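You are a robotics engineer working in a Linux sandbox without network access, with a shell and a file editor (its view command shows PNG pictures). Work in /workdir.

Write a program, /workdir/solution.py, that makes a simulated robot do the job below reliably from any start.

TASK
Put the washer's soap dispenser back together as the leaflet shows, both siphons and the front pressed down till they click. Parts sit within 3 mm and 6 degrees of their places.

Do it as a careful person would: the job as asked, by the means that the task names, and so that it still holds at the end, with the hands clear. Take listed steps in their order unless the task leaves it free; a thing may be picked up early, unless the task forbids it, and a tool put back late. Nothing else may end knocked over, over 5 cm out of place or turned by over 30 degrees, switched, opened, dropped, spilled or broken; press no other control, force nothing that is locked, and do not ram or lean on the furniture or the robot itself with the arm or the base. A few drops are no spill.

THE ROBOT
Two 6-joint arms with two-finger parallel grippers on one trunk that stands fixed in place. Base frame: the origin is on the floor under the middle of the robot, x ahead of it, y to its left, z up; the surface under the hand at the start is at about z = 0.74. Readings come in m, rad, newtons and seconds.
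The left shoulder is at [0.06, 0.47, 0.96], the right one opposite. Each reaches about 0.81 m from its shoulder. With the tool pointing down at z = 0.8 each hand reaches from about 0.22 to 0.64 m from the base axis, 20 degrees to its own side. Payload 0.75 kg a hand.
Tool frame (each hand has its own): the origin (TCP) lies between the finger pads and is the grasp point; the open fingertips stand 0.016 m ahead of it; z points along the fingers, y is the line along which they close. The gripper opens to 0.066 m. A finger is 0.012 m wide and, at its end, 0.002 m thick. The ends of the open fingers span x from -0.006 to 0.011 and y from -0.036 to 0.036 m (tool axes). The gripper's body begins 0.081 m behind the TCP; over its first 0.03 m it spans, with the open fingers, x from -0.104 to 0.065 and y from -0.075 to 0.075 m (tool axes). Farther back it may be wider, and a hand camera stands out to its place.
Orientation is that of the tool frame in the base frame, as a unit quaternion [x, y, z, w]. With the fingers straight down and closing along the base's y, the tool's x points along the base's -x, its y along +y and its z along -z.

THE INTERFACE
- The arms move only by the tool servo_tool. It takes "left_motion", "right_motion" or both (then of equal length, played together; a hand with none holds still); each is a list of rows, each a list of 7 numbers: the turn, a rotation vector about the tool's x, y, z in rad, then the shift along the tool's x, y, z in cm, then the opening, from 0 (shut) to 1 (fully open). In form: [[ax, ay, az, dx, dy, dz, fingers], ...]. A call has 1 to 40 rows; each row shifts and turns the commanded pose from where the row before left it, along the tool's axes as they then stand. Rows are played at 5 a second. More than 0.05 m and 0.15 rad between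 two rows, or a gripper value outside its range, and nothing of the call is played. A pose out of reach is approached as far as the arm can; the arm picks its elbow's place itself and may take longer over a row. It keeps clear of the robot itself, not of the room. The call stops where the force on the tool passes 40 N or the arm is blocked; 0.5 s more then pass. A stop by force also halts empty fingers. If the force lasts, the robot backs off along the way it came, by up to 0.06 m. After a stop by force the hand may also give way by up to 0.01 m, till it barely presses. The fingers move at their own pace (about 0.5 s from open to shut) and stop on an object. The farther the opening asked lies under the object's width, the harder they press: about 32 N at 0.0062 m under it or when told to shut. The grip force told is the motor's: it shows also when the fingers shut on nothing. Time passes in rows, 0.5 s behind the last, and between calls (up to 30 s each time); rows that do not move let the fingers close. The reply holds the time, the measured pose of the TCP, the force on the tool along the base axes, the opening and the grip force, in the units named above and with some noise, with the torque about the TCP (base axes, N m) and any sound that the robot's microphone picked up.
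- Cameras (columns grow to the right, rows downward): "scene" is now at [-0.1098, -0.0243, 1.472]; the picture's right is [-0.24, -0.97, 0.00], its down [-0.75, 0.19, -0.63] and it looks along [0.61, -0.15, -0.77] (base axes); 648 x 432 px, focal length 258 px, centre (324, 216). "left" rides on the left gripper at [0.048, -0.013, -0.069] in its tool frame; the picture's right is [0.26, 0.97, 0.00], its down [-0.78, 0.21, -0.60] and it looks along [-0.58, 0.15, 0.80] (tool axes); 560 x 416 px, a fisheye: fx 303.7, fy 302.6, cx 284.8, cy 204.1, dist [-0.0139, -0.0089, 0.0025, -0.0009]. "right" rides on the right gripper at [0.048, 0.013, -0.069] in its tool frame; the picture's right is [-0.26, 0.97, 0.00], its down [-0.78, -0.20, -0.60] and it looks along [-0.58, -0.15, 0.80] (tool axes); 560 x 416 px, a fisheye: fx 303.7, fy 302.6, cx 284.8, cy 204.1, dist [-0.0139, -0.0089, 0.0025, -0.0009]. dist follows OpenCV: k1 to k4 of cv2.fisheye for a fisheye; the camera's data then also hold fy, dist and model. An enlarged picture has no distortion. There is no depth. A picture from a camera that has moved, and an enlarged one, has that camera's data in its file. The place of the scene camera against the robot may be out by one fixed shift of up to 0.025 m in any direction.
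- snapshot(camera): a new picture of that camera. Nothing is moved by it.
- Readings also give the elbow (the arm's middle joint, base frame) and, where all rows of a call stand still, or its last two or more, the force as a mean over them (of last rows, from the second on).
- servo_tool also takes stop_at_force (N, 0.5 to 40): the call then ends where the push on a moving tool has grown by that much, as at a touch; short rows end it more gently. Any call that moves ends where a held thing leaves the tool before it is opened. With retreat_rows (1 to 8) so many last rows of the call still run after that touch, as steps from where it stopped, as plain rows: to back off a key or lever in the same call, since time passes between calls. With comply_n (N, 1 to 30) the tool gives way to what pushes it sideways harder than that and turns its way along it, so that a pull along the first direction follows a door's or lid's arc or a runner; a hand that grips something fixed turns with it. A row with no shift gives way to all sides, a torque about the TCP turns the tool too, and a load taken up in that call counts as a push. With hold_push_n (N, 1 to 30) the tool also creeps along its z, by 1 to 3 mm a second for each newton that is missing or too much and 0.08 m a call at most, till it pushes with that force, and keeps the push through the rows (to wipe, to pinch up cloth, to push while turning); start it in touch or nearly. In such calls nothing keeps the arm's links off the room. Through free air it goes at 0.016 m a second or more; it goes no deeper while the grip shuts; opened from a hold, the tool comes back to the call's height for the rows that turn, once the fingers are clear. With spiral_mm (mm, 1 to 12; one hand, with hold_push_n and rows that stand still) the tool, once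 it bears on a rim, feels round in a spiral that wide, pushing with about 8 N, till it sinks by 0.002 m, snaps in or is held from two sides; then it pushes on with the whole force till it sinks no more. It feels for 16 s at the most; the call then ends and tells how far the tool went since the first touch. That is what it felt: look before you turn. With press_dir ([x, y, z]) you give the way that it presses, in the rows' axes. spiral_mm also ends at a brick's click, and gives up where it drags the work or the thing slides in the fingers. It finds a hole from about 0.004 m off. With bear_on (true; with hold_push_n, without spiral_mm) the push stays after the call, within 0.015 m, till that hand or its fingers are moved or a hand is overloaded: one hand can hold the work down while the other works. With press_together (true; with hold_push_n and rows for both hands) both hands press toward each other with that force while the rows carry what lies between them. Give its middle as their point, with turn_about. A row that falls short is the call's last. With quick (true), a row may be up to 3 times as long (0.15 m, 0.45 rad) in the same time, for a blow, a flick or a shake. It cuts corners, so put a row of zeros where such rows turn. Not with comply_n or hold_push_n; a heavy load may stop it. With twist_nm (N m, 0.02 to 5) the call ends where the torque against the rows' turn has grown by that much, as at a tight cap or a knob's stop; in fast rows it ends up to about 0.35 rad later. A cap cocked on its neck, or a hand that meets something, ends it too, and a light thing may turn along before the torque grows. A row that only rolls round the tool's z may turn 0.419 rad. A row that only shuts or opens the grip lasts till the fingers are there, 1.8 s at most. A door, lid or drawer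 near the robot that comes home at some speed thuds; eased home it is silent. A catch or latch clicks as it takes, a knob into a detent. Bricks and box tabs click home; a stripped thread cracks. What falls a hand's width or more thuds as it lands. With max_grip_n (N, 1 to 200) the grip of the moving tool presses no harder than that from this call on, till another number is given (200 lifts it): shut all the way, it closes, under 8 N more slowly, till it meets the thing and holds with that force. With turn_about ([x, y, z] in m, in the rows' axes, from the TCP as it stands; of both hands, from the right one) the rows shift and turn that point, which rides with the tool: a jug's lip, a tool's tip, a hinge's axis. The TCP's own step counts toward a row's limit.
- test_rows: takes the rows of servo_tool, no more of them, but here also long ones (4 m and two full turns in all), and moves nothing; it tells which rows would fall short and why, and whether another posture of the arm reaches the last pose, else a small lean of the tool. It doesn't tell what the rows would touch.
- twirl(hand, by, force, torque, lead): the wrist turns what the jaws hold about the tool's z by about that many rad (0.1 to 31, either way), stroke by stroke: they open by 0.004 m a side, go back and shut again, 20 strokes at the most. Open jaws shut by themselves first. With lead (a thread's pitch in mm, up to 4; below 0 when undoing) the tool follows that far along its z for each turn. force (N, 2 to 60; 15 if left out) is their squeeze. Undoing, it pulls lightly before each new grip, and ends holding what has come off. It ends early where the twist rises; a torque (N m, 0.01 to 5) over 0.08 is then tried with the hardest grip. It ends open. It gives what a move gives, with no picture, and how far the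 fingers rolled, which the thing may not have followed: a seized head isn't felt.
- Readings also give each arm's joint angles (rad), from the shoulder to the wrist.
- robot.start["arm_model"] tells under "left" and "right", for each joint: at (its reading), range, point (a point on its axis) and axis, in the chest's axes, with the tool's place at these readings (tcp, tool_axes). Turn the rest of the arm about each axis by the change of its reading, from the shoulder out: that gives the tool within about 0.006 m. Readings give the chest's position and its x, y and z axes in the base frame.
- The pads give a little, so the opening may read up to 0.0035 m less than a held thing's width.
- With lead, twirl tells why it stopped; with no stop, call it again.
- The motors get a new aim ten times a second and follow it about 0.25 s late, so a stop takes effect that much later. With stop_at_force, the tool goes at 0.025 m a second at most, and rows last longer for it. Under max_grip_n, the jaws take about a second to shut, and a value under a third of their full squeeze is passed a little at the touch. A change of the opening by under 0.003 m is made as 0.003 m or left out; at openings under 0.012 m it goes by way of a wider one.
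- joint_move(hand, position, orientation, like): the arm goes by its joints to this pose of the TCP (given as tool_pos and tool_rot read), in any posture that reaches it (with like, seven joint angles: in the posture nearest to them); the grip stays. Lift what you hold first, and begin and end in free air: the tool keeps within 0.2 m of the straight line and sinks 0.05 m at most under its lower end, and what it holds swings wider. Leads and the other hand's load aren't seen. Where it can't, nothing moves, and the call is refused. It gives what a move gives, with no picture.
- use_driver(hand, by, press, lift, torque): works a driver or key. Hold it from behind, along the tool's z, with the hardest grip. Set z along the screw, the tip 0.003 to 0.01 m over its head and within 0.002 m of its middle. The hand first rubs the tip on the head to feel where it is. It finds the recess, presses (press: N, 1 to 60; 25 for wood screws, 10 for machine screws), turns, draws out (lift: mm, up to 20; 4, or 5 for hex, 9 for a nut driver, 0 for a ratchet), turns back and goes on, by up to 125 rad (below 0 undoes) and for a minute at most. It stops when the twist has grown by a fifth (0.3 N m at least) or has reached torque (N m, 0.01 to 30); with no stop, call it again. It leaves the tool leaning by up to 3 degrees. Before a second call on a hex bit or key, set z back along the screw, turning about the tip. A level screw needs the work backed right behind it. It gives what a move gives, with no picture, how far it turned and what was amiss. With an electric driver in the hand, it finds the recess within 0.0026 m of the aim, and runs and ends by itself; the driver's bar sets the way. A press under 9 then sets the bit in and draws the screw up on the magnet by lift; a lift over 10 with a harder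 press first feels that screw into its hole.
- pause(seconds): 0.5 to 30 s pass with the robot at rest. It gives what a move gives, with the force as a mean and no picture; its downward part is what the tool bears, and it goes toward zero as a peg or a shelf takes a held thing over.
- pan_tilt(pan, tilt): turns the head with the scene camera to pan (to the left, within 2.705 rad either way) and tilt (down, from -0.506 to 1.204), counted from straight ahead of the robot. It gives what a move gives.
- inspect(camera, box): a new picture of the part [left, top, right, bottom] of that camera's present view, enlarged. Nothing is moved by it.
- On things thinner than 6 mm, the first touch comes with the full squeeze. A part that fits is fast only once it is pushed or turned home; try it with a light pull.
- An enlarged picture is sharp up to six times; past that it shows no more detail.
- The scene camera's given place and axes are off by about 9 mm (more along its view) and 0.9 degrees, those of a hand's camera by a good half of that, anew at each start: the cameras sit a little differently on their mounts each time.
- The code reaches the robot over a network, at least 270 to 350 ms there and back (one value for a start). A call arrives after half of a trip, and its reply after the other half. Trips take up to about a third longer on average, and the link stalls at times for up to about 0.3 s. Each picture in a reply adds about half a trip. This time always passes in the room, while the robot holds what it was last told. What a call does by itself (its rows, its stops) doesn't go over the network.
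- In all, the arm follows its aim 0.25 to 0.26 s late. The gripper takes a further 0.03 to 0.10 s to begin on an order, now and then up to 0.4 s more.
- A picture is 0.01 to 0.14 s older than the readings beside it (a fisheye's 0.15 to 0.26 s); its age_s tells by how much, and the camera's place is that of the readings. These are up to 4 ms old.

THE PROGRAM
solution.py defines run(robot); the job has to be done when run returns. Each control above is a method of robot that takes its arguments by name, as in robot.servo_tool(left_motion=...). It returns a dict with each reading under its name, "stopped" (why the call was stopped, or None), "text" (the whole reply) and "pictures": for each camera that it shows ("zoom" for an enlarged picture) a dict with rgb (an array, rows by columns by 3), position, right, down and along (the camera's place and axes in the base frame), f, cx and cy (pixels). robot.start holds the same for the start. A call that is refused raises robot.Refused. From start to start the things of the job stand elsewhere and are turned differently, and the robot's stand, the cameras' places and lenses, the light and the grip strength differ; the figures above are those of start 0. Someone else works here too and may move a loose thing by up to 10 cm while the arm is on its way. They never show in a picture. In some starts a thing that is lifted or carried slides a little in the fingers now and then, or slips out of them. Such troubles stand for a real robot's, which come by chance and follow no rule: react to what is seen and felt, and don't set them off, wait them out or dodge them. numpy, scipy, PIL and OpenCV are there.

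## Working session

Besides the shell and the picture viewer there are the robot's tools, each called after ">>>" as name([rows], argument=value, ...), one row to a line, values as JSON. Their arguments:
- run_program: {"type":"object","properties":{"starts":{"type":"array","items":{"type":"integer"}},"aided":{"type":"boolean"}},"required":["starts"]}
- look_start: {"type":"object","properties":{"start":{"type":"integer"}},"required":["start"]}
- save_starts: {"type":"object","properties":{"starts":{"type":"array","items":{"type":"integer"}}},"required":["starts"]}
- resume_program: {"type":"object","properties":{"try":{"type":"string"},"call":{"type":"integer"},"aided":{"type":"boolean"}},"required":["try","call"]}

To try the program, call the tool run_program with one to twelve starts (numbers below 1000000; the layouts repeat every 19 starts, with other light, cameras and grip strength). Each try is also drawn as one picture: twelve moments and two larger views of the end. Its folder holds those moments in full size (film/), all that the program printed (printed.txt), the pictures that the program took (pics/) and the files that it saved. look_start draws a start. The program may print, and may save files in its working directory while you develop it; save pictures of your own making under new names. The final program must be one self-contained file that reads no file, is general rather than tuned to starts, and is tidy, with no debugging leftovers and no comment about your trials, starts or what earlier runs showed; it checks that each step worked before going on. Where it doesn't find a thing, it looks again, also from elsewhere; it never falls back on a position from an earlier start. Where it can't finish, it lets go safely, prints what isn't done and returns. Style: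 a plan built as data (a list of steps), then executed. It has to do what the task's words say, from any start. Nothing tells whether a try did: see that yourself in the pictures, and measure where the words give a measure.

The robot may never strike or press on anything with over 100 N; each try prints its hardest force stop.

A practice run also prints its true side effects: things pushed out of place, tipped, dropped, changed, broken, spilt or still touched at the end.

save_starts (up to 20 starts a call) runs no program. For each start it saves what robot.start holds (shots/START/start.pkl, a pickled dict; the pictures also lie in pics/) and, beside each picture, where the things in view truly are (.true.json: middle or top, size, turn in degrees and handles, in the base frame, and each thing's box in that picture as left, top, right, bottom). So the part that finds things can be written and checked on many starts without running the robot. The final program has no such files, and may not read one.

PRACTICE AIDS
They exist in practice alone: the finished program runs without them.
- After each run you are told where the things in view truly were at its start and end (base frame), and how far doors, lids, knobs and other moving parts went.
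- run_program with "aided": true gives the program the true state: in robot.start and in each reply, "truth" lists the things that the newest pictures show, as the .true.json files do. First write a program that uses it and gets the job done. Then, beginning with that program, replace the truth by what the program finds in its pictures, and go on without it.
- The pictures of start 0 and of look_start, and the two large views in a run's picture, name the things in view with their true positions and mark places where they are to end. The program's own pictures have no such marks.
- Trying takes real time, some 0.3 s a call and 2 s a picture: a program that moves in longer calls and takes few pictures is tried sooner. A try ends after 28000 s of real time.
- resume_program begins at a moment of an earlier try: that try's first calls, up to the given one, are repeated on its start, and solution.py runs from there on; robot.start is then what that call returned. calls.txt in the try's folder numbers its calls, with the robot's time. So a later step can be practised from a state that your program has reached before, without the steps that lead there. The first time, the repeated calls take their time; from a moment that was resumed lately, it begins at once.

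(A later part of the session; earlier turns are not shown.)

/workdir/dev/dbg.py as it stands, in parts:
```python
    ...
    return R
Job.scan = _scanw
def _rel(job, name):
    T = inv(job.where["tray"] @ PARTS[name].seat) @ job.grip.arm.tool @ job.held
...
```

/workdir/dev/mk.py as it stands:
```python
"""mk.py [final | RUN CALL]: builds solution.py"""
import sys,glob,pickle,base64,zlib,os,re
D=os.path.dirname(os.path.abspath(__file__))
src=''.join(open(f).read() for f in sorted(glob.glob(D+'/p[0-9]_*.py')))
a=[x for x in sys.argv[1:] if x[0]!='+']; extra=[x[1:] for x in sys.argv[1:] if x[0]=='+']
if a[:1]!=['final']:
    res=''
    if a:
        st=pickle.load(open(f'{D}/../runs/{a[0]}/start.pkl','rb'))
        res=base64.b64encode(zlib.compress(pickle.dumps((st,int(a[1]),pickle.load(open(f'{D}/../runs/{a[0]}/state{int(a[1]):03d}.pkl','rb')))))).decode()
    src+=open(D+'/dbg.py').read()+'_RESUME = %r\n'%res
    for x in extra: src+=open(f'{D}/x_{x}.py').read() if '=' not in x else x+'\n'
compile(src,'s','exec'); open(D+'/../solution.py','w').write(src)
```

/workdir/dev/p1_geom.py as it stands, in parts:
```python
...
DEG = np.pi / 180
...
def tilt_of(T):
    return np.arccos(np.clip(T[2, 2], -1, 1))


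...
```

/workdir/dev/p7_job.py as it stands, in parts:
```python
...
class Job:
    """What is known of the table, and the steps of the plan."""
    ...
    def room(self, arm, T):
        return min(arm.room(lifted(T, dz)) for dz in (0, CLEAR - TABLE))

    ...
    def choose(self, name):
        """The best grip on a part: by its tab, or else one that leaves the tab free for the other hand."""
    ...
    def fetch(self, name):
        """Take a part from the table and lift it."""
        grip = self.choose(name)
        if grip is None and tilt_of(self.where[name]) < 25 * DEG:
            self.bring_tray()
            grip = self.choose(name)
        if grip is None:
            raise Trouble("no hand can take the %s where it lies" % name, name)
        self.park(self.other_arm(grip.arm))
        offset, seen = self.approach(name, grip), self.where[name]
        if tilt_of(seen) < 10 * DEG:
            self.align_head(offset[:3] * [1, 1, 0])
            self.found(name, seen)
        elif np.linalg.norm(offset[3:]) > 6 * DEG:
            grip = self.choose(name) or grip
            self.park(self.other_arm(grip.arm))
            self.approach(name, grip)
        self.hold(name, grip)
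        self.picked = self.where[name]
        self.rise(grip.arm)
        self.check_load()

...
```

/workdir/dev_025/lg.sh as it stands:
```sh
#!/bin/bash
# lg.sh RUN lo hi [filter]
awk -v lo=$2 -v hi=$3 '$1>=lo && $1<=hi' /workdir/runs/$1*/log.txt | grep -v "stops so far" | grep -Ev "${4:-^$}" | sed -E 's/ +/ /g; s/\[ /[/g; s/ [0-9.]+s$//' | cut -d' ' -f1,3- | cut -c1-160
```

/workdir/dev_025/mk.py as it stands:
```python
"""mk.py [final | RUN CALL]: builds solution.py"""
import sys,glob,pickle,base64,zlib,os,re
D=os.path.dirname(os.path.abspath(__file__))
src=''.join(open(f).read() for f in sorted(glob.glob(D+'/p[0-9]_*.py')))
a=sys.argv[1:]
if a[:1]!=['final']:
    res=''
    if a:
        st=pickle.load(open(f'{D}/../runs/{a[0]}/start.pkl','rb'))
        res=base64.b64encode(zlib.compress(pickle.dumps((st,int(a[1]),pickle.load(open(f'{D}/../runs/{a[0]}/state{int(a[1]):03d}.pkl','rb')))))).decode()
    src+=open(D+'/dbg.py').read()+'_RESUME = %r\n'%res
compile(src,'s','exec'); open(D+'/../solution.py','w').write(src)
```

```bash
cd /workdir; ls runs/031_start21 | grep -v '^v[0-9]\|^state' ; python3 dev/sm.py 31; cp -r dev dev_031
```

```text
calls.txt
film
film.png
joints.pkl
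log.txt
pics
printed.txt
solution.py
start.pkl
views.pkl
# 031_start21 239   620
     9 survey t0.85 p0.73 | 
    11 bring_tr t0.58 | 
    28 insert p0.71 h0.70 t0.67 | z49 L10(0.4,-0.3) s0 s0 s0 s-0 press4 [-2 3 -0 0 0 1]
    67 bleach s p0.66 h0.68 t0.64 | z48 L9(0.7,-0.) s0 s-0 s-0 click16
   106 softener p0.72 h0.67 t0.68 | z48 L8(0.8,-0.1) s-1 s1 s0 click18
   145 divider p0.70 h0.71 t0.58 | z56 L7(-0.9,-0.3) s1 s-1 s-1 s-1 press4 [-0 -0 -0 -0 -0 -0]
   178 front p0.67 t0.58 h0.74 | z65 z71 L8(4.3,0.3) s0 s0 s-4 s-5 s-5 s-5 s-5 s-5 s-5 s-5 s-5 s-5 s-5 s-4 s-4 s-2 s-2 s-2 click18
# 031_start22 212   568
     6 survey t0.78 p0.66 | 
     8 bring_tr t0.54 | 
    26 insert p0.72 h0.72 t0.65 | z49 L5(0.4,0.1) s2 s0 s-2 s-0 press4 [2 2 -0 1 -1 -0]
    56 bleach s p0.63 h0.68 t0.65 | z48 L6(0.7,0.2) s0 s0 s-0 click18
    92 softener p0.70 h0.69 t0.65 | z48 L17(0.4,-0.1) s-1 s-0 s-0 click18
   137 divider p0.59 h0.48 t0.58 | z56 L6(-0.1,0.) s2 s1 s0 s2 press4 [-1 -0 -2 -1 1 -0]
   167 front p0.70 t0.54 h0.73 | z66 L7(4.8,0.9) s0 s0 s0 s0 s1 s1 s-1 s-2 click16
# 031_start23 245   656
     9 survey t0.80 p0.66 | 
    11 bring_tr t0.52 | 
    33 insert p0.77 | @ 41 the right hand cannot reach there
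    41 recover p0.32 | 
    49 insert p0.72 h0.77 t0.72 | z49 L5(-0.2,0.8) s2 s-1 s-0 s0 press4 [0 0 -0 -1 0 -0]
    80 bleach s p0.72 h0.67 t0.67 | z48 L9(0.8,-0.2) s-0 s-1 s-0 click18
   117 softener p0.74 h0.68 t0.76 | z48 L6(-0.2,0.7) s-0 s1 s-1 click26
   163 divider p0.72 h0.79 t0.67 | z55 L6(-0.6,-0.1) s-1 s-2 s-1 s-0 press4 [0 0 -0 0 -0 0]
   197 front p0.60 t0.66 h0.74 | z67 L8(3.4,0.) s1 s1 s0 s1 s1 s1 s-0 s-1 click16
# 031_start24 229   595
     6 survey t0.80 p0.72 | 
     8 bring_tr t0.52 | 
    30 insert p0.71 h0.77 t0.69 | z47 L6(-0.3,0.6) s0 s-1 s1 s-1 press4 [-1 2 -0 -0 0 1]
    62 bleach s p0.69 h0.68 t0.67 | z48 L4(-0.7,0.1) s1 s1 s-0 click18
    97 softener p0.73 h0.73 t0.66 | z48 L9(-0.3,-0.1) s1 s1 s-0 click24
   138 divider p0.61 h0.52 t0.66 | z56 L14(0.3,-0.5) s-2 s0 s1 s1 press4 [-0 -0 -1 0 0 -0]
   178 front p0.57 t0.53 h0.70 | z65 z68 L8(2.8,0.1) s2 s3 s2 s2 s1 s2 s-0 s-1 click20
# 031_start25 314   851
     6 survey t0.82 p0.64 | 
     8 bring_tr t0.54 | 
    26 insert p0.78 h0.75 t0.73 | z65 z69 @ 66 row 5 (right hand): the held thing left the tool; 
    66 recover p0.37 | 
    74 insert p0.67 h0.73 t0.68 | z48 z60 z64 L20(1.5,0.9) s2 s-1 s2 s-1 press4 [-1 0 -1 -0 -1 -0]
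   118 bleach s p0.73 h0.75 t0.68 | z54 z57 L24(0.9,-2.3) s-6 s-6 s-6 s-6 s-6 s-6 s-6 s1 s-0 s0 click14
   175 softener p0.74 h0.75 t0.78 | z48 L11(0.2,-0.3) s-2 s0 s0 click16
   213 divider p0.68 h0.60 t0.69 | z60 z66 L22(0.1,0.6) s-1 s-2 s1 s-1 press4 [0 -0 -1 0 -0 -0]
   260 front p0.61 t0.64 h0.74 | z67 L11(4.9,0.2) s0 s0 s1 s2 s1 s1 s0 s-1 click22
# 031_start26 225   590
     6 survey t0.75 p0.71 | 
     8 bring_tr t0.52 | 
    26 insert p0.61 h0.71 t0.65 | z49 L6(1.2,-0.5) s2 s1 s-0 s-0 press4 [-0 1 -0 -0 -0 1]
    61 bleach s p0.70 h0.69 t0.64 | z49 z53 L10(0.5,0.7) s-0 s-0 s0 click20
   100 softener p0.73 h0.69 t0.73 | z58 L8(0.6,0.6) s0 s0 s-0 click16
   136 divider p0.68 h0.71 t0.57 | z56 L7(-0.1,0.1) s2 s-1 s0 s-0 press4 [-1 0 -0 -0 0 -0]
   172 front p0.61 t0.51 h0.72 | z67 z74 L11(3.7,0.3) s-0 s-0 s-1 s1 s-0 s1 s-1 s-1 click16
# 031_start27 209   548
     6 survey t0.79 p0.70 | 
     8 bring_tr t0.61 | 
    27 insert p0.67 h0.66 t0.61 | z48 L5(-0.1,-0.7) s2 s1 s0 s0 press4 [-2 0 -0 -0 -0 0]
    56 bleach s p0.69 h0.66 t0.62 | z48 L5(-0.,-0.5) s-0 s-1 s0 click18
    90 softener p0.70 h0.69 t0.65 | z48 L6(0.1,0.2) s-1 s-0 s-0 click12
   124 divider p0.61 h0.64 t0.58 | z55 L8(-0.3,0.1) s-2 s-1 s-1 s1 press4 [-0 -0 -1 0 -0 0]
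   158 front p0.57 t0.51 h0.74 | z66 L7(4.7,-0.3) s-1 s-1 s-1 s1 s-0 s1 s-2 s-2 click22
# 031_start28 206   550
     6 survey t0.80 p0.73 | 
     8 bring_tr t0.54 | 
    28 insert p0.72 h0.66 t0.68 | z52 z56 L6(-0.7,0.2) s-0 s-0 s-1 s-0 press4 [1 3 -1 0 -0 -0]
    59 bleach s p0.68 h0.71 t0.68 | z49 L6(-0.2,0.1) s-0 s1 s0 click14
    92 softener p0.73 h0.74 t0.72 | z49 L5(0.1,-0.1) s0 s-0 s-0 click20
   126 divider p0.73 h0.73 t0.63 | z56 L5(-0.4,0.2) s-0 s-2 s-2 s-2 press4 [-0 -1 -1 -0 -0 0]
   155 front p0.65 t0.53 h0.68 | z66 L10(4.6,-0.7) s1 s0 s-0 s0 s0 s-0 s-0 s-1 click16
```

```bash
cd /workdir; cat dev/lg.sh; dev/lg.sh 031_start25 26 100 | cut -c1-190; echo; dev/lg.sh 031_start23 33 52 | cut -c1-190
```

```text
#!/bin/bash
# lg.sh RUN lo hi [filter]
awk -v lo=$2 -v hi=$3 '$1>=lo && $1<=hi' $(ls -d /workdir/runs/$1* | head -1)/log.txt | grep -v "stops so far" | grep -Ev "${4:-^$}" | sed -E 's/ +/ /g; s/\[ /[/g; s/ [0-9.]+s$//' | cut -d' ' -f1,3- | cut -c1-160
 72 find tray q0.73 m17.6 (387.6 22.2 738.8) yaw -178.5 tilt 1.1 d [15.6 -25.9 -1.2] mm [1.6 -0.2 -178.5] deg
 72 == put_in insert
 72 choose right tab True thick 6.0 hold [-0. -0.2 58.9] tool (498.7 -172.7 797.9) yaw 11.7 tilt 18.4
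 76 grip 24.0 -> 23.9
 81 move (500.1 -167.7 864.3) yaw 11.7 tilt 18.4 bend 1.43 miss [0.4 -2.6 -5.3] mm [-0.8 0.5 -0.4] deg
 81 find insert q0.81 m11.9 (480.1 -162.2 741.8) yaw 102.5 tilt 9.4 d [-17.1 15.2 2.6] mm [-4.8 -1.3 1.7] deg
 84 grip 24.0 -> 23.9
 94 settle x3 bend 1.44 miss [-0.4 0.7 -0.5] mm [0. 0.2 0.3] deg
 94 find insert q0.80 m12.0 (482.6 -159.9 744.3) yaw 102.2 tilt 10.3 d [2.5 2.3 2.5] mm [-0.9 0.2 -0.4] deg
 110 settle x5 bend 1.40 miss [1.4 -2.5 -1.7] mm [-0.3 0.1 -0.2] deg
 110 find insert q0.83 m12.9 (482.6 -160.2 744.4) yaw 102.0 tilt 10.4 d [0. -0.3 0.1] mm [-0.1 -0.1 -0.2] deg
 117 settle x2 bend 1.40 miss [-0.3 -0.4 1.4] mm [-0.2 0. 0. ] deg
 117 find insert q0.80 m12.6 (482.9 -160.5 744.6) yaw 102.1 tilt 10.4 d [0.3 -0.3 0.2] mm [-0. -0. 0.1] deg
 121 shift [-0. -5. -26.9] short [1.6 -3.8 0. ] F [1.7 1.8 3.4]
 121 find insert q0.78 m11.1 (482.8 -158.6 744.5) yaw 102.2 tilt 10.3 d [-0.2 2. -0.1] mm [0.1 0. 0.1] deg
 124 grip 0.0 -> 5.1
 128 move (481.3 -146.8 914.9) yaw 14.4 tilt 20.5 bend 1.31 miss [0.2 1. -1.7] mm [0.1 0.2 -0.1] deg
 135 move (464.0 -57.9 907.8) yaw 91.7 tilt 19.9 bend 1.09 miss [-1.9 1.7 -3.6] mm [-0.4 0. 0.2] deg
 135 fit insert q0.79 first 0.29 d [4.7 -0.2 15.2] mm [0.5 -0.9 0.2] deg
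 135 find tray q0.77 m14.9 (362.3 29.6 729.1) yaw -175.0 tilt 3.1 d [-25.3 7.4 -9.8] mm [-3. 1.5 3.5] deg
 135 level bias [3.1 -0.3 -0. ]
 135 see_both off seat [-15.9 67.8 91.9] mm [-3.5 1.9 -3.7] deg pads [-0.2 1.2 65.3] mm 
 139 move (442.7 14.0 922.9) yaw 95.3 tilt 19.1 bend 0.35 miss [2.1 3.8 -5.7] mm [-0.3 -0.3 0.1] deg
 146 settle x2 bend 0.63 miss [0.8 1.6 2.5] mm [0.1 -0.4 0.1] deg
 146 fit insert q0.76 first 0.76 d [0.6 -0. 0.1] mm [-0.1 0.7 -0.1] deg
 146 find tray q0.78 m12.1 (368.8 39.4 733.4) yaw -175.4 tilt 0.4 d [5.5 0.3 -0.1] mm [-0.2 -0.4 -0.4] deg
 146 see_both off seat [3.4 -0.8 62.4] mm [0.5 -0.1 0.7] deg pads [-0.1 1.6 65.5] mm 
 156 settle x3 bend 0.67 miss [0.5 -0.7 -1.3] mm [-0.3 0.1 -0. ] deg
 156 fit insert q0.77 first 0.77 d [1.5 -0.1 3.2] mm [-0.1 1.7 0.1] deg
 156 find tray q0.73 m11.2 (367.9 39.5 733.4) yaw -175.5 tilt 0.4 d [-0.9 0.1 -0. ] mm [0.1 -0. -0.1] deg
 156 see_both off seat [-1.2 2. 43.9] mm [2.2 -0.4 0.1] deg pads [0.2 3.3 68.9] mm 
 172 settle x5 bend 0.76 miss [1.1 -1.6 0.4] mm [-0.3 0. -0.3] deg
 172 fit insert q0.75 first 0.75 d [0.1 -0. -0. ] mm [0.1 0. 0. ] deg
 172 find tray q0.73 m11.2 (367.3 39.2 733.1) yaw -175.3 tilt 0.4 d [-0.6 -0.3 -0.3] mm [0. 0. 0.2] deg
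 172 see_both off seat [-1.5 2.9 49.6] mm [0.4 -0. -0.6] deg pads [0.1 3.3 68.9] mm 
 182 > stopped in row 5 (right hand): the held thing left the tool; the commanded pose is now the measured one
 182 !! TROUBLE the right hand was stopped: stopped in row 5 (right hand): the held thing left the tool; the commanded pose is now the measured one
 182 == recover
 184 grip 0.0 -> 0.0
 186 grip 15.0 -> 15.0
 194 move (420.0 -380.0 1020.0) yaw 0.0 tilt 0.0 bend 1.66 miss [-4.3 0.5 -1.4] mm [1.2 0.1 0.2] deg
 194 find insert q0.83 m2.94 (470.7 7.1 793.9) yaw -175.3 tilt 158.0 scan
 194 find insert q0.71 m2.81 (440.0 11.4 751.7) yaw 1.4 tilt 5.4 scan
 194 find insert q0.74 m2.77 (430.4 8.7 768.6) yaw 1.0 tilt 23.1 scan
 202 grip 66.0 -> 65.9
 209 move (426.1 6.6 881.4) yaw 0.0 tilt 20.0 bend 0.78 miss [0.6 -2.6 -3.3] mm [-0.1 0.2 -0.2] deg
 216 move (420.0 -380.0 1020.0) yaw 0.0 tilt 0.0 bend 1.65 miss [-2.4 0.5 -3.3] mm [1.1 0.1 0. ] deg
 216 find insert q0.69 m3.08 (449.6 12.7 750.1) yaw 3.9 tilt 1.1 scan
 216 find insert q0.83 m2.58 (436.6 13.1 803.7) yaw 35.8 tilt 170.5 scan
 216 find insert q0.61 m2.56 (443.7 6.5 757.8) yaw -175.6 tilt 14.9 scan
 216 find insert q0.86 m3.0 (470.8 7.1 793.4) yaw -172.9 tilt 157.6 d [0.1 -0.1 -0.5] mm [-0.5 0.4 0.1] deg
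 216 find insert q0.66 m2.6 (465.7 16.9 798.0) yaw 180.0 tilt 159.0 d [-5. 9.8 4.1] mm [1.7 -0.9 4. ] deg
 216 find insert q0.74 m2.7 (437.4 11.4 754.8) yaw 1.4 tilt 5.3 d [-2.7 -0. 3.1] mm [-0.1 0.2 -0. ] deg
 216 find insert q0.67 m2.9 (449.0 14.4 750.6) yaw 3.9 tilt 1.7 d [9. 3. -1.1] mm [-3.4 -1.5 2.5] deg
 216 find insert q0.70 m2.8 (434.4 11.0 765.1) yaw 0.1 tilt 22.6 d [4. 2.3 -3.5] mm [2.9 -0.8 -1.4] deg
 216 find insert q0.54 m2.4 (441.0 13.1 754.6) yaw -0.6 tilt 20.8 d [10.6 4.4 -13.9] mm [-2.4 -2.4 -1.1] deg
 216 find insert q0.80 m2.8 (421.9 8.4 778.2) yaw 3.0 tilt 71.3 d [1. -0.9 -1.2] mm [-0.3 -0. 1.3] deg
 216 find insert q0.46 m1.7 (443.7 14.1 759.2) yaw 3.8 tilt 70.0 d [22.8 4.8 -20.2] mm [-1.2 -1.3 2.8] deg
 216 find insert q0.61 m2.6 (453.3 11.4 770.8) yaw -176.7 tilt 50.0 d [4.2 0.3 -4.7] mm [1. -0.1 0.2] deg
 216 find insert q0.46 m2.3 (463.2 9.9 764.1) yaw 175.6 tilt 51.2 d [14.1 -1.1 -11.4] mm [-2.3 -1.4 -9. ] deg
 216 find insert q0.76 m2.8 (437.4 7.8 759.6) yaw 1.5 tilt 2.7 d [-12.1 -4.9 9.5] mm [0.5 -2.5 -2.3] deg
 216 find insert q0.69 m3.1 (449.6 12.7 750.1) yaw 3.9 tilt 1.2 d [0. -0. -0.] mm [-0. -0. 0.] deg
 216 find insert q0.52 m2.0 (428.4 5.7 800.7) yaw 55.0 tilt 169.7 d [-8.3 -7.4 -3. ] mm [2.1 0. -2.8] deg
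 216 find insert q0.84 m2.6 (438.6 13.2 803.1) yaw 34.6 tilt 172.5 d [2. 0.1 -0.7] mm [-0.7 1.8 -0.4] deg
 216 find insert q0.60 m2.5 (435.5 0.3 766.0) yaw -178.0 tilt 14.3 d [-8.2 -6.2 8.2] mm [0.9 0.4 -2.5] deg
 216 find insert q0.60 m2.6 (443.8 6.6 757.7) yaw -176.4 tilt 14.3 d [0.1 0. -0.1] mm [0.4 -0.4 -0.8] deg
 216 find insert q0.78 m2.8 (429.8 8.3 764.9) yaw 1.1 tilt 14.8 d [1.4 -6.4 13.6] mm [-0.8 -0.8 -3.9] deg
 216 find insert q0.55 m2.4 (434.3 14.1 745.4) yaw 3.2 tilt 18.7 d [5.9 -0.6 -5.8] mm [-1.3 3.1 -1.8] deg
 216 find insert q0.72 m2.2 (462.0 11.1 808.6) yaw -3.1 tilt 174.3 d [29.2 -4.1 0.7] mm [4.2 -0.2 -2.9] deg
 216 find insert q0.65 m2.4 (433.0 15.3 808.0) yaw -4.3 tilt 170.0 d [0.2 0. 0.1] mm [-0.1 0.2 -0. ] deg
 216 find insert q0.88 m2.6 (432.0 10.0 798.8) yaw 4.8 tilt 158.3 d [-14.7 4. 4.8] mm [-0.2 0.3 1. ] deg
 216 find insert q0.75 m2.5 (435.0 13.4 798.9) yaw 10.9 tilt 158.9 d [-11.7 7.4 5. ] mm [0.3 0.9 4.3] deg
 216 find insert q0.72 m2.5 (451.3 8.7 781.7) yaw -178.0 tilt 72.1 d [-30.1 -0.9 2.3] mm [1. -0.8 0.9] deg
 216 find insert q0.39 m2.2 (472.5 15.6 760.2) yaw -176.4 tilt 71.2 d [-8.9 6.1 -19.1] mm [1.3 0.1 2.7] deg
 216 find insert q0.60 m2.4 (408.2 7.8 786.5) yaw 4.2 tilt 49.0 d [7.8 1.5 11. ] mm [0.4 -0.8 0.6] deg
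 216 find insert q0.37 m1.4 (403.1 7.4 787.7) yaw 7.2 tilt 48.8 d [2.6 1.2 12.2] mm [1.3 -0.8 3.1] deg
 216 find insert q0.73 m2.5 (466.3 7.5 803.4) yaw -164.7 tilt 170.7 d [19.8 -9.3 -0.3] mm [1.3 0.1 -5.2] deg
 216 find insert q0.60 m2.4 (456.2 17.2 797.6) yaw -130.6 tilt 169.8 d [9.7 0.4 -6.1] mm [-1.4 0.2 -0.8] deg
 216 find insert q0.57 m2.0 (455.7 6.5 815.4) yaw 167.7 tilt 169.0 d [22.8 2.2 7.4] mm [1.1 -0.8 -1.5] deg
 216 find insert q0.68 m2.3 (432.4 13.7 812.0) yaw 173.7 tilt 170.8 d [-0.5 9.4 4.1] mm [-0.6 -0.4 0.6] deg
 216 == put_in insert
 216 choose right tab True thick 6.0 hold [-0. -0.6 59. ] tool (449.5 13.2 809.1) yaw 93.9 tilt 23.8
 230 grip 24.0 -> 24.3
 238 move (449.3 14.5 872.1) yaw 93.9 tilt 23.8 bend 0.78 miss [1.2 -2.8 -3. ] mm [-0.2 0.4 -0.3] deg
 238 find insert q0.67 m8.2 (447.8 16.4 737.3) yaw 6.0 tilt 1.5 d [-1.8 3.7 -12.8] mm [0.8 -1.3 2.1] deg
 241 grip 24.0 -> 24.3
 247 settle x2 bend 0.88 miss [-0.2 -0.1 -0.1] mm [0. -0.2 0.3] deg
 247 find insert q0.88 m11.6 (446.2 15.8 737.2) yaw 5.1 tilt 1.0 d [-1.5 -0.6 -0.2] mm [-0.2 0.7 -0.9] deg
 251 shift [0.4 -0.2 -25.6] short [1. -0.2 0.7] F [0.4 0.7 2.4]
 251 find insert q0.85 m9.9 (445.4 16.8 737.3) yaw 5.3 tilt 0.9 d [-0.9 1. 0.1] mm [-0.2 0.2 0.2] deg
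 254 grip 0.0 -> 5.1
 258 move (444.9 16.4 907.8) yaw 96.6 tilt 24.6 bend 0.74 miss [-0.7 -1.5 -0.4] mm [-0.2 -0.1 0.3] deg
 261 move (446.0 -37.3 906.8) yaw 94.8 tilt 25.2 bend 1.08 miss [-2.4 0.7 0.2] mm [-0.2 -0.2 0.8] deg
 261 fit insert q0.79 first 0.79 d [-0. 0. -0.6] mm [0. -0.7 0.3] deg
 261 find tray q0.81 m14.1 (363.7 39.5 732.6) yaw -174.9 tilt 0.1 d [-3.6 0.3 -0.5] mm [0.1 0.3 0.4] deg
 261 level bias [3. -0.2 -0. ]
 261 see_both off seat [3.2 51.1 112.1] mm [-0.3 0.4 0.1] deg pads [-0. -0.5 48.3] mm 
 264 move (442.7 14.2 906.0) yaw 95.4 tilt 24.6 bend 0.76 miss [-1.4 -0.8 -1.8] mm [-0.3 0.1 0.2] deg
 268 settle x1 bend 0.86 miss [-1.5 -0.1 -0.1] mm [-0. -0.2 0.4] deg
 268 fit insert q0.73 first 0.73 d [0.4 -0.1 -0. ] mm [0. 0.5 -0.1] deg
 268 find tray q0.74 m10.4 (366.2 38.9 733.3) yaw -174.8 tilt 0.2 d [2.8 -0.4 0.7] mm [-0.1 -0.2 0. ] deg
 268 see_both off seat [3.6 0.7 59.7] mm [0.4 0. 0.4] deg pads [-0.1 -0.5 48.4] mm 
 275 settle x2 bend 0.86 miss [0.3 0. 0.1] mm [-0. 0. -0.] deg
 275 fit insert q0.74 first 0.74 d [-0. -0.1 0. ] mm [0.2 -0. -0.1] deg
 275 find tray q0.70 m9.7 (365.8 39.3 733.0) yaw -174.8 tilt 0.2 d [-0.4 0.4 -0.2] mm [0. 0. 0.] deg
 275 see_both off seat [-0.7 1.2 49.1] mm [0.1 0.1 -0. ] deg pads [-0.1 -0.5 48.4] mm 
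 292 settle x5 bend 0.86 miss [-2.2 -1.6 -4.6] mm [-0.6 0.8 0.3] deg
 292 fit insert q0.79 first 0.31 d [3. -0.3 11.3] mm [0.4 -2.7 0.1] deg
 292 find tray q0.68 m9.9 (365.6 39.4 733.2) yaw -174.9 tilt 0.2 d [-0.2 0.1 0.2] mm [0.1 -0. -0.1] deg
 292 see_both off seat [2.7 0.6 32.5] mm [-2. -0.6 0.1] deg pads [-0. 0.3 60. ] mm 

 100 find tray q0.72 m17.2 (373.5 21.7 740.5) yaw 179.5 tilt 0.7 d [1.5 5.5 0.5] mm [0.9 -0.8 179.5] deg
 100 == put_in insert
 100 choose right tab True thick 6.0 hold [0. 0.2 58.9] tool (360.7 -147.6 795.8) yaw -119.8 tilt 18.0
 104 grip 24.0 -> 23.7
 114 move (361.0 -150.4 864.3) yaw -119.8 tilt 18.0 bend 1.33 miss [1.6 -0.6 -1.4] mm [-0.3 0.4 -0.2] deg
 114 find insert q0.79 m12.8 (349.3 -155.6 746.9) yaw 145.2 tilt 1.5 d [-11.1 -10.8 9.9] mm [-3.1 1.1 -4.7] deg
 116 grip 24.0 -> 23.7
 123 settle x2 bend 1.38 miss [-0.2 -0.7 -0.6] mm [-0. 0.1 0.1] deg
 123 find insert q0.77 m11.7 (350.2 -155.5 747.1) yaw 145.1 tilt 1.8 d [0.9 0. 0.2] mm [-0.5 0.1 -0.1] deg
 123 !! TROUBLE the right hand cannot reach there
 123 == recover
 126 move (351.3 -156.4 864.2) yaw -124.6 tilt 21.4 bend 1.36 miss [-1.5 -0.4 -2.1] mm [0.1 0. 0.2] deg
 136 move (420.0 -380.0 1020.0) yaw 0.0 tilt 0.0 bend 1.67 miss [-2.8 1.6 -2.4] mm [0.5 0.2 0.2] deg
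 136 find insert q0.64 m3.19 (355.6 -156.9 727.7) yaw 148.5 tilt 2.5 scan
 136 find insert q0.84 m3.01 (334.1 -156.1 806.9) yaw -113.8 tilt 163.9 scan
 136 find insert q0.85 m2.96 (307.6 -138.0 795.9) yaw -16.7 tilt 98.4 scan
 145 grip 66.0 -> 65.9
 149 move (373.9 -158.2 881.9) yaw 0.0 tilt 0.0 bend 1.63 miss [-0.6 -2.1 -1.5] mm [0.1 0.1 0.1] deg
 155 move (420.0 -380.0 1020.0) yaw 0.0 tilt 0.0 bend 1.66 miss [-2.6 2.2 -1.7] mm [0.3 0.2 0.7] deg
 155 find insert q0.72 m2.51 (346.5 -154.0 748.0) yaw 145.3 tilt 3.6 scan
 155 find insert q0.86 m2.34 (345.0 -151.9 800.5) yaw 149.5 tilt 174.1 scan
 155 find insert q0.61 m2.24 (347.3 -159.6 751.4) yaw 143.4 tilt 13.9 scan
 155 find insert q0.66 m3.2 (358.9 -157.4 723.3) yaw 148.1 tilt 2.9 d [3.3 -0.5 -4.5] mm [0.5 -0.2 -0.4] deg
 155 find insert q0.69 m2.5 (347.1 -153.6 747.4) yaw 145.3 tilt 2.9 d [-8.5 3.4 19.7] mm [-2.2 1.9 -3.1] deg
 155 find insert q0.84 m3.0 (334.8 -156.3 805.9) yaw -112.6 tilt 163.7 d [0.6 -0.2 -1. ] mm [0.2 0.2 0. ] deg
 155 find insert q0.76 m2.1 (345.9 -152.5 806.3) yaw -119.9 tilt 164.0 d [11.8 3.7 -0.6] mm [-0.1 0. -6.4] deg
 155 find insert q0.90 m3.0 (307.4 -138.1 796.1) yaw -16.2 tilt 98.4 d [-0.2 -0.1 0.2] mm [0. 0. 0.4] deg
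 155 find insert q0.39 m1.6 (328.0 -146.4 797.3) yaw -15.0 tilt 99.9 d [20.4 -8.5 1.3] mm [2.6 0.3 -0.9] deg
 155 find insert q0.79 m2.9 (324.3 -146.4 796.2) yaw -5.7 tilt 143.1 d [1.1 -0.8 -2.3] mm [0.4 -0.5 0.3] deg
 155 find insert q0.67 m2.2 (339.3 -143.7 781.1) yaw -23.5 tilt 141.1 d [16.1 1.9 -17.4] mm [-3.9 -0.7 -6.7] deg
 155 find insert q0.62 m2.8 (340.9 -158.6 743.5) yaw 146.3 tilt 8.7 d [4. -1. -5.4] mm [-0.1 -0.9 -0.5] deg
 155 find insert q0.70 m2.6 (343.1 -157.2 750.1) yaw 145.5 tilt 10.7 d [6.1 0.5 1.2] mm [-2.8 -0.2 -1.1] deg
 155 find insert q0.68 m3.2 (352.2 -157.6 730.9) yaw 148.0 tilt 3.3 d [5.7 -3.7 -17.2] mm [1.6 -0.4 2.6] deg
 155 find insert q0.72 m2.5 (346.4 -154.0 748.0) yaw 145.4 tilt 3.8 d [-0.1 -0. 0. ] mm [-0. 0.1 0. ] deg
 155 find insert q0.75 m2.9 (347.3 -158.0 784.0) yaw 178.8 tilt 171.6 d [2.3 -6.1 -16.5] mm [3. 0.4 2.5] deg
 155 find insert q0.86 m2.3 (345.1 -151.9 800.4) yaw 150.5 tilt 174.5 d [0.1 0. -0.1] mm [-0.3 0.2 0.1] deg
 155 find insert q0.53 m2.6 (347.9 -162.6 736.2) yaw 144.6 tilt 10.3 d [0.6 -3. -15.2] mm [3.7 5.9 0.6] deg
 155 find insert q0.61 m2.3 (347.1 -159.5 750.9) yaw 144.2 tilt 13.3 d [-0.2 0.1 -0.5] mm [0.4 1.2 0.7] deg
 155 find insert q0.73 m2.7 (338.3 -147.9 772.4) yaw -25.1 tilt 137.5 d [0.4 -2.8 -5. ] mm [2.1 -0.1 2.7] deg
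 155 find insert q0.76 m2.2 (338.1 -145.1 776.5) yaw -32.2 tilt 136.0 d [0.3 -0. -0.9] mm [-0.1 -0.5 -0.2] deg
 155 find insert q0.59 m2.7 (332.8 -148.3 762.7) yaw -31.1 tilt 22.7 d [-10.1 -0.8 8.5] mm [1.3 -4. 0.3] deg
 155 find insert q0.53 m2.1 (343.6 -147.2 752.3) yaw -32.1 tilt 24.6 d [0.7 0.3 -1.9] mm [0.4 -0.2 -0. ] deg
 155 find insert q0.54 m2.0 (339.2 -142.6 802.9) yaw 62.6 tilt 163.7 d [10.4 -3.4 -4. ] mm [-0.2 -0.1 -4. ] deg
 155 find insert q0.78 m2.3 (348.4 -151.4 788.0) yaw 70.8 tilt 165.0 d [19.7 -12.1 -18.9] mm [1.4 -0.6 -2.9] deg
 155 find insert q0.32 m1.6 (354.0 -153.0 785.4) yaw 157.2 tilt 101.7 d [-10.3 13.2 -10.6] mm [1. -4.3 -2.7] deg
 155 find insert q0.49 m1.6 (375.4 -183.3 773.7) yaw 158.6 tilt 97.1 d [11.1 -17.1 -22.2] mm [-1.5 2.3 -7.7] deg
 155 find insert q0.58 m2.2 (339.0 -152.8 798.5) yaw 169.2 tilt 145.8 d [-19.8 6.5 -0.1] mm [2.5 -3.4 8.1] deg
 155 find insert q0.56 m1.9 (362.7 -164.7 787.6) yaw 162.2 tilt 145.6 d [3.9 -5.4 -11. ] mm [1.2 -2.9 -3. ] deg
 155 find insert q0.64 m2.5 (359.1 -157.0 768.8) yaw -78.0 tilt 176.0 d [10.5 -10.6 -31.7] mm [2.8 0.3 2.1] deg
 155 find insert q0.91 m2.4 (346.2 -151.1 801.3) yaw -38.5 tilt 173.5 d [-2.4 -4.7 0.8] mm [-0.3 0.7 0.1] deg
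 155 find insert q0.60 m2.2 (382.5 -175.3 769.5) yaw 148.2 tilt 136.9 d [8.3 -5.2 -7.9] mm [1.9 -1.7 7.1] deg
 155 find insert q0.69 m2.1 (373.6 -166.1 775.4) yaw 148.2 tilt 136.7 d [-0.7 3.9 -1.9] mm [2.2 -1.6 7.5] deg
 155 == put_in insert
 155 choose right tab True thick 6.0 hold [-0. -1.1 58.6] tool (350.8 -152.5 806.5) yaw 55.0 tilt 12.6
 168 grip 24.0 -> 24.0
 173 move (354.9 -151.8 870.1) yaw 55.0 tilt 12.6 bend 1.87 miss [-1.3 -1.3 -0.4] mm [-0. 0.1 -0.1] deg
 173 find insert q0.84 m13.9 (346.7 -153.5 744.2) yaw 145.7 tilt 2.9 d [0.3 0.5 -3.9] mm [0.7 -0.9 0.3] deg
```

View /workdir/runs/031_start25/film.png

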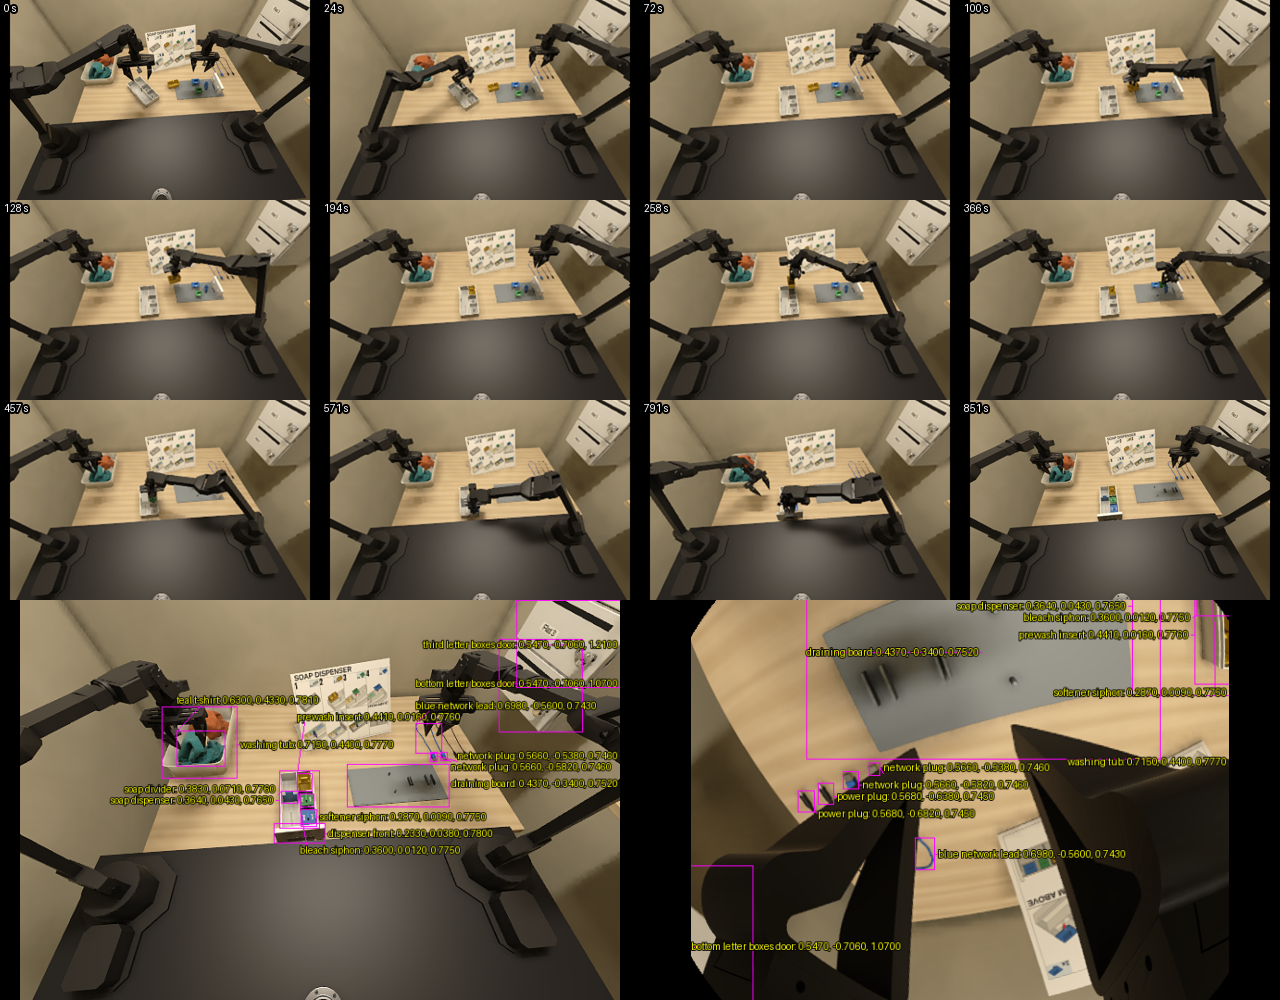

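```bash
cd /workdir/dev; python3 - <<'E'
s=open('p7_job.py').read()
old="""        elif np.linalg.norm(offset[3:]) > 6 * DEG:
            grip = self.choose(name) or grip"""
new="""        if self.room(grip.arm, seen @ grip.hold) < .08 or tilt_of(seen) > 10 * DEG and np.linalg.norm(offset[3:]) > 6 * DEG:
            grip = self.choose(name) or grip"""
assert old in s
s=s.replace(old,new)
open('p7_job.py','w').write(s)
s=open('dbg.py').read()
old="Job.scan = _scanw\n"
new=old+'''_refit = Job.refit
def _refitw(self, *a, **k):
    was = _S.get("quiet"); _S["quiet"] = True
    try: return _refit(self, *a, **k)
    finally: _S["quiet"] = was
Job.refit = _refitw
'''
s=s.replace(old,new)
open('dbg.py','w').write(s)
E
python3 mk.py +drop
```

```text
(no output)
```

>>> run_program(starts=[2,3,5,7], aided=true)

```text
start 2: the program ran to its end; ended at 1336 s after 431 calls; force stops 0; side effects: none; picture: runs/032_start2/film.png
truly, at the start (base frame, m): soap dispenser middle [0.378, 0.171, 0.765], turned -103.0 degrees; soap divider middle [0.366, -0.328, 0.778], turned -100.0 degrees; prewash insert middle [0.314, -0.148, 0.778], turned -109.0 degrees; bleach siphon middle [0.335, -0.249, 0.774], turned -100.0 degrees; softener siphon middle [0.422, -0.263, 0.774], turned -100.0 degrees; dispenser front middle [0.353, -0.401, 0.786], turned -100.0 degrees; draining board middle [0.376, -0.271, 0.752], turned -100.0 degrees
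truly, at the end (base frame, m): soap dispenser middle [0.373, 0.02, 0.765], turned 180.0 degrees; soap divider middle [0.659, -0.236, 0.743], turned -60.0 degrees; prewash insert middle [0.449, -0.011, 0.776], turned -180.0 degrees; bleach siphon middle [0.368, -0.011, 0.775], turned -180.0 degrees; softener siphon middle [0.295, -0.011, 0.775], turned 0.0 degrees; dispenser front middle [0.243, -0.254, 0.757], turned -10.0 degrees; bottom letter boxes door middle [0.497, -0.656, 1.07], turned to 0.0 degrees (shut 0.0, open 105.0); draining board middle [0.376, -0.271, 0.752], turned -100.0 degrees; network plug middle [0.516, -0.488, 0.746], turned 90.0 degrees; network plug middle [0.516, -0.532, 0.746], turned 90.0 degrees; teal t-shirt middle [0.58, 0.483, 0.781], its own corners (two of the hem, then the upper outer ends) [[0.644, 0.483, 0.746], [0.583, 0.48, 0.746], [0.545, 0.577, 0.746], [0.63, 0.402, 0.746]], the middle of its top edge [0.505, 0.512, 0.751], 18% lying open; third letter boxes door middle [0.497, -0.656, 1.21], turned to 0.0 degrees (shut 0.0, open 105.0); power plug middle [0.518, -0.588, 0.745], turned 90.0 degrees; blue network lead middle [0.648, -0.51, 0.743]; power plug middle [0.518, -0.632, 0.745], turned 90.0 degrees; washing tub middle [0.665, 0.49, 0.777], turned 0.0 degrees
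truly, parts that move: bottom letter boxes door turns from 0 (shut) to 105 (open) degrees: 0 at the start, 0 to 0 on the way, 0 at the end; third letter boxes door turns from 0 (shut) to 105 (open) degrees: 0 at the start, 0 to 0 on the way, 0 at the end
Trouble: the insert has slipped out of the fingers
Trouble: the bleach siphon has slipped out of the fingers
Trouble: the right hand cannot reach there
Trouble: the softener siphon has slipped out of the fingers
Trouble: the softener siphon is not where it was
Trouble: the right hand cannot reach there
Trouble: the left hand cannot reach there
Trouble: the divider has slipped out of the fingers
Trouble: no hand can take the divider where it lies
Trouble: no hand can take the divider where it lies
Trouble: no hand can take the divider where it lies
Trouble: no hand can take the divider where it lies
Trouble: no hand can take the divider where it lies
Not done: put_in ['divider']
Trouble: the front has slipped out of the fingers
Trouble: no hand can take the front where it lies
Trouble: no hand can take the front where it lies
Trouble: no hand can take the front where it lies
Trouble: no hand can take the front where it lies
Trouble: no hand can take the front where it lies
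Not done: put_in ['front']

start 3: the program ran to its end; ended at 1173 s after 391 calls; force stops 0; side effects: none; picture: runs/032_start3/film.png
truly, at the start (base frame, m): soap dispenser middle [0.393, 0.175, 0.765], turned 146.0 degrees; soap divider middle [0.414, -0.297, 0.778], turned -95.0 degrees; prewash insert middle [0.37, -0.101, 0.778], turned 151.0 degrees; bleach siphon middle [0.393, -0.239, 0.774], turned -100.0 degrees; softener siphon middle [0.464, -0.229, 0.774], turned -95.0 degrees; dispenser front middle [0.406, -0.371, 0.786], turned -95.0 degrees; draining board middle [0.419, -0.24, 0.752], turned -95.0 degrees
truly, at the end (base frame, m): soap dispenser middle [0.367, 0.033, 0.765], turned -180.0 degrees; soap divider middle [0.387, 0.06, 0.776], turned 180.0 degrees; prewash insert middle [0.444, 0.001, 0.776], turned -180.0 degrees; bleach siphon middle [0.363, 0.002, 0.775], turned 1.0 degrees; softener siphon middle [0.398, -0.151, 0.768], turned -180.0 degrees; dispenser front middle [0.336, -0.283, 0.759], turned 174.0 degrees; bottom letter boxes door middle [0.547, -0.606, 1.07], turned to 0.0 degrees (shut 0.0, open 105.0); draining board middle [0.42, -0.239, 0.752], turned -96.0 degrees; third letter boxes door middle [0.547, -0.606, 1.21], turned to 0.0 degrees (shut 0.0, open 105.0); network plug middle [0.566, -0.438, 0.746], turned 90.0 degrees; network plug middle [0.566, -0.482, 0.746], turned 90.0 degrees; power plug middle [0.568, -0.538, 0.745], turned 90.0 degrees; power plug middle [0.568, -0.582, 0.745], turned 90.0 degrees; teal t-shirt middle [0.63, 0.533, 0.781], its own corners (two of the hem, then the upper outer ends) [[0.694, 0.533, 0.746], [0.633, 0.53, 0.746], [0.595, 0.627,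 0.746], [0.68, 0.452, 0.746]], the middle of its top edge [0.555, 0.562, 0.751], 18% lying open; blue network lead middle [0.698, -0.46, 0.743]; black power lead middle [0.698, -0.56, 0.742]
truly, parts that move: bottom letter boxes door turns from 0 (shut) to 105 (open) degrees: 0 at the start, 0 to 0 on the way, 0 at the end; third letter boxes door turns from 0 (shut) to 105 (open) degrees: 0 at the start, 0 to 0 on the way, 0 at the end
Trouble: the tray is not where it was
Trouble: the insert has slipped out of the fingers
Trouble: the bleach siphon has slipped out of the fingers
Trouble: the softener siphon has slipped out of the fingers
Trouble: the right hand cannot reach there
Trouble: the right hand cannot reach there
Trouble: the right hand cannot reach there
Trouble: the right hand cannot reach there
Trouble: the right hand cannot reach there
Not done: put_in ['softener siphon']
Trouble: the divider has slipped out of the fingers
Trouble: the left hand cannot reach there
Trouble: the front has slipped out of the fingers
Trouble: no hand can take the front where it lies
Trouble: no hand can take the front where it lies
Trouble: the front is not where it was
Trouble: the right hand has missed the front
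Trouble: no hand can take the front where it lies
Not done: put_in ['front']

start 5: the program ran to its end; ended at 1815 s after 592 calls; force stops 0; side effects: none; picture: runs/032_start5/film.png
truly, at the start (base frame, m): soap dispenser middle [0.484, 0.178, 0.765], turned -30.0 degrees; soap divider middle [0.426, -0.282, 0.778], turned -99.0 degrees; prewash insert middle [0.469, -0.083, 0.778], turned 30.0 degrees; bleach siphon middle [0.395, -0.203, 0.774], turned -99.0 degrees; softener siphon middle [0.482, -0.218, 0.774], turned -99.0 degrees; dispenser front middle [0.414, -0.356, 0.786], turned -99.0 degrees; draining board middle [0.436, -0.225, 0.752], turned -99.0 degrees
truly, at the end (base frame, m): soap dispenser middle [0.368, 0.038, 0.765], turned 180.0 degrees; soap divider middle [0.1, -0.151, 0.049], turned 5.0 degrees; prewash insert middle [0.445, 0.006, 0.776], turned 180.0 degrees; bleach siphon middle [0.363, 0.007, 0.775], turned 0.0 degrees; softener siphon middle [0.29, 0.007, 0.776], turned -179.0 degrees; dispenser front middle [0.361, -0.251, 0.759], turned 115.0 degrees; bottom letter boxes door middle [0.547, -0.606, 1.07], turned to 0.0 degrees (shut 0.0, open 105.0); network plug middle [0.566, -0.438, 0.746], turned 90.0 degrees; draining board middle [0.435, -0.225, 0.752], turned -99.0 degrees; third letter boxes door middle [0.547, -0.606, 1.21], turned to 0.0 degrees (shut 0.0, open 105.0); network plug middle [0.566, -0.482, 0.746], turned 90.0 degrees; power plug middle [0.568, -0.538, 0.745], turned 90.0 degrees; teal t-shirt middle [0.629, 0.533, 0.781], its own corners (two of the hem, then the upper outer ends) [[0.694, 0.533, 0.746], [0.633, 0.531, 0.746], [0.595, 0.627, 0.746], [0.68, 0.452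, 0.746]], the middle of its top edge [0.554, 0.562, 0.751], 18% lying open; blue network lead middle [0.698, -0.46, 0.743]; second letter boxes door middle [0.547, -0.606, 1.35], turned to 0.0 degrees (shut 0.0, open 105.0); black power lead middle [0.698, -0.56, 0.742]
truly, parts that move: bottom letter boxes door turns from 0 (shut) to 105 (open) degrees: 0 at the start, 0 to 0 on the way, 0 at the end; third letter boxes door turns from 0 (shut) to 105 (open) degrees: 0 at the start, 0 to 0 on the way, 0 at the end; second letter boxes door turns from 0 (shut) to 105 (open) degrees: 0 at the start, 0 to 0 on the way, 0 at the end
Trouble: the insert has slipped out of the fingers
Trouble: the insert is not where it was
Trouble: the right hand cannot reach there
Trouble: the bleach siphon has slipped out of the fingers
Trouble: the softener siphon has slipped out of the fingers
Trouble: the softener siphon does not go into its seat
Trouble: the divider has slipped out of the fingers
Trouble: something is under the right hand
Trouble: something is under the right hand
Trouble: the divider is not where it was
Trouble: the divider is not where it was
Trouble: the divider is not where it was
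Not done: put_in ['divider']
Trouble: the front has slipped out of the fingers
Trouble: no hand can take the front where it lies
Trouble: no hand can take the front where it lies
Trouble: no hand can take the front where it lies
Trouble: no hand can take the front where it lies
Trouble: no hand can take the front where it lies
Not done: put_in ['front']

start 7: the program ran to its end; ended at 1120 s after 390 calls; force stops 0; side effects: none; picture: runs/032_start7/film.png
truly, at the start (base frame, m): soap dispenser middle [0.457, 0.192, 0.765], turned -145.0 degrees; soap divider middle [0.432, -0.289, 0.778], turned -91.0 degrees; prewash insert middle [0.375, -0.098, 0.778], turned -117.0 degrees; bleach siphon middle [0.39, -0.215, 0.774], turned -91.0 degrees; softener siphon middle [0.478, -0.217, 0.774], turned -91.0 degrees; dispenser front middle [0.431, -0.364, 0.786], turned -91.0 degrees; draining board middle [0.434, -0.231, 0.752], turned -91.0 degrees
truly, at the end (base frame, m): soap dispenser middle [0.371, 0.037, 0.765], turned 180.0 degrees; soap divider middle [0.287, -0.281, 0.772], turned -29.0 degrees; prewash insert middle [0.448, 0.007, 0.776], turned 0.0 degrees; bleach siphon middle [0.366, 0.006, 0.775], turned -180.0 degrees; softener siphon middle [0.293, 0.006, 0.775], turned 1.0 degrees; dispenser front middle [0.41, -0.178, 0.765], turned 89.0 degrees; bottom letter boxes door middle [0.547, -0.606, 1.07], turned to 0.0 degrees (shut 0.0, open 105.0); draining board middle [0.434, -0.232, 0.752], turned -91.0 degrees; network plug middle [0.566, -0.438, 0.746], turned 90.0 degrees; third letter boxes door middle [0.547, -0.606, 1.21], turned to 0.0 degrees (shut 0.0, open 105.0); network plug middle [0.566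, -0.482, 0.746], turned 90.0 degrees; power plug middle [0.568, -0.538, 0.745], turned 90.0 degrees; teal t-shirt middle [0.63, 0.533, 0.781], its own corners (two of the hem, then the upper outer ends) [[0.694, 0.533, 0.746], [0.633, 0.53, 0.746], [0.595, 0.627, 0.746], [0.68, 0.452, 0.746]], the middle of its top edge [0.555, 0.562, 0.751], 18% lying open; blue network lead middle [0.698, -0.46, 0.743]; second letter boxes door middle [0.547, -0.606, 1.35], turned to 0.0 degrees (shut 0.0, open 105.0); black power lead middle [0.698, -0.56, 0.742]
truly, parts that move: bottom letter boxes door turns from 0 (shut) to 105 (open) degrees: 0 at the start, 0 to 0 on the way, 0 at the end; third letter boxes door turns from 0 (shut) to 105 (open) degrees: 0 at the start, 0 to 0 on the way, 0 at the end; second letter boxes door turns from 0 (shut) to 105 (open) degrees: 0 at the start, 0 to 0 on the way, 0 at the end
Trouble: the insert has slipped out of the fingers
Trouble: the bleach siphon has slipped out of the fingers
Trouble: the softener siphon has slipped out of the fingers
Trouble: the right hand cannot reach there
Trouble: the divider has slipped out of the fingers
Trouble: the divider is not where it was
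Trouble: the divider is not where it was
Trouble: the right hand cannot reach there
Trouble: the right hand cannot reach there
Trouble: the right hand cannot reach there
Not done: put_in ['divider']
Trouble: the right hand was stopped: stopped in row 12 (right hand): the held thing left the tool; the commanded pose is now the measured one
Trouble: the front has slipped out of the fingers
Trouble: no hand can take the front where it lies
Trouble: no hand can take the front where it lies
Trouble: no hand can take the front where it lies
Trouble: no hand can take the front where it lies
Not done: put_in ['front']
```

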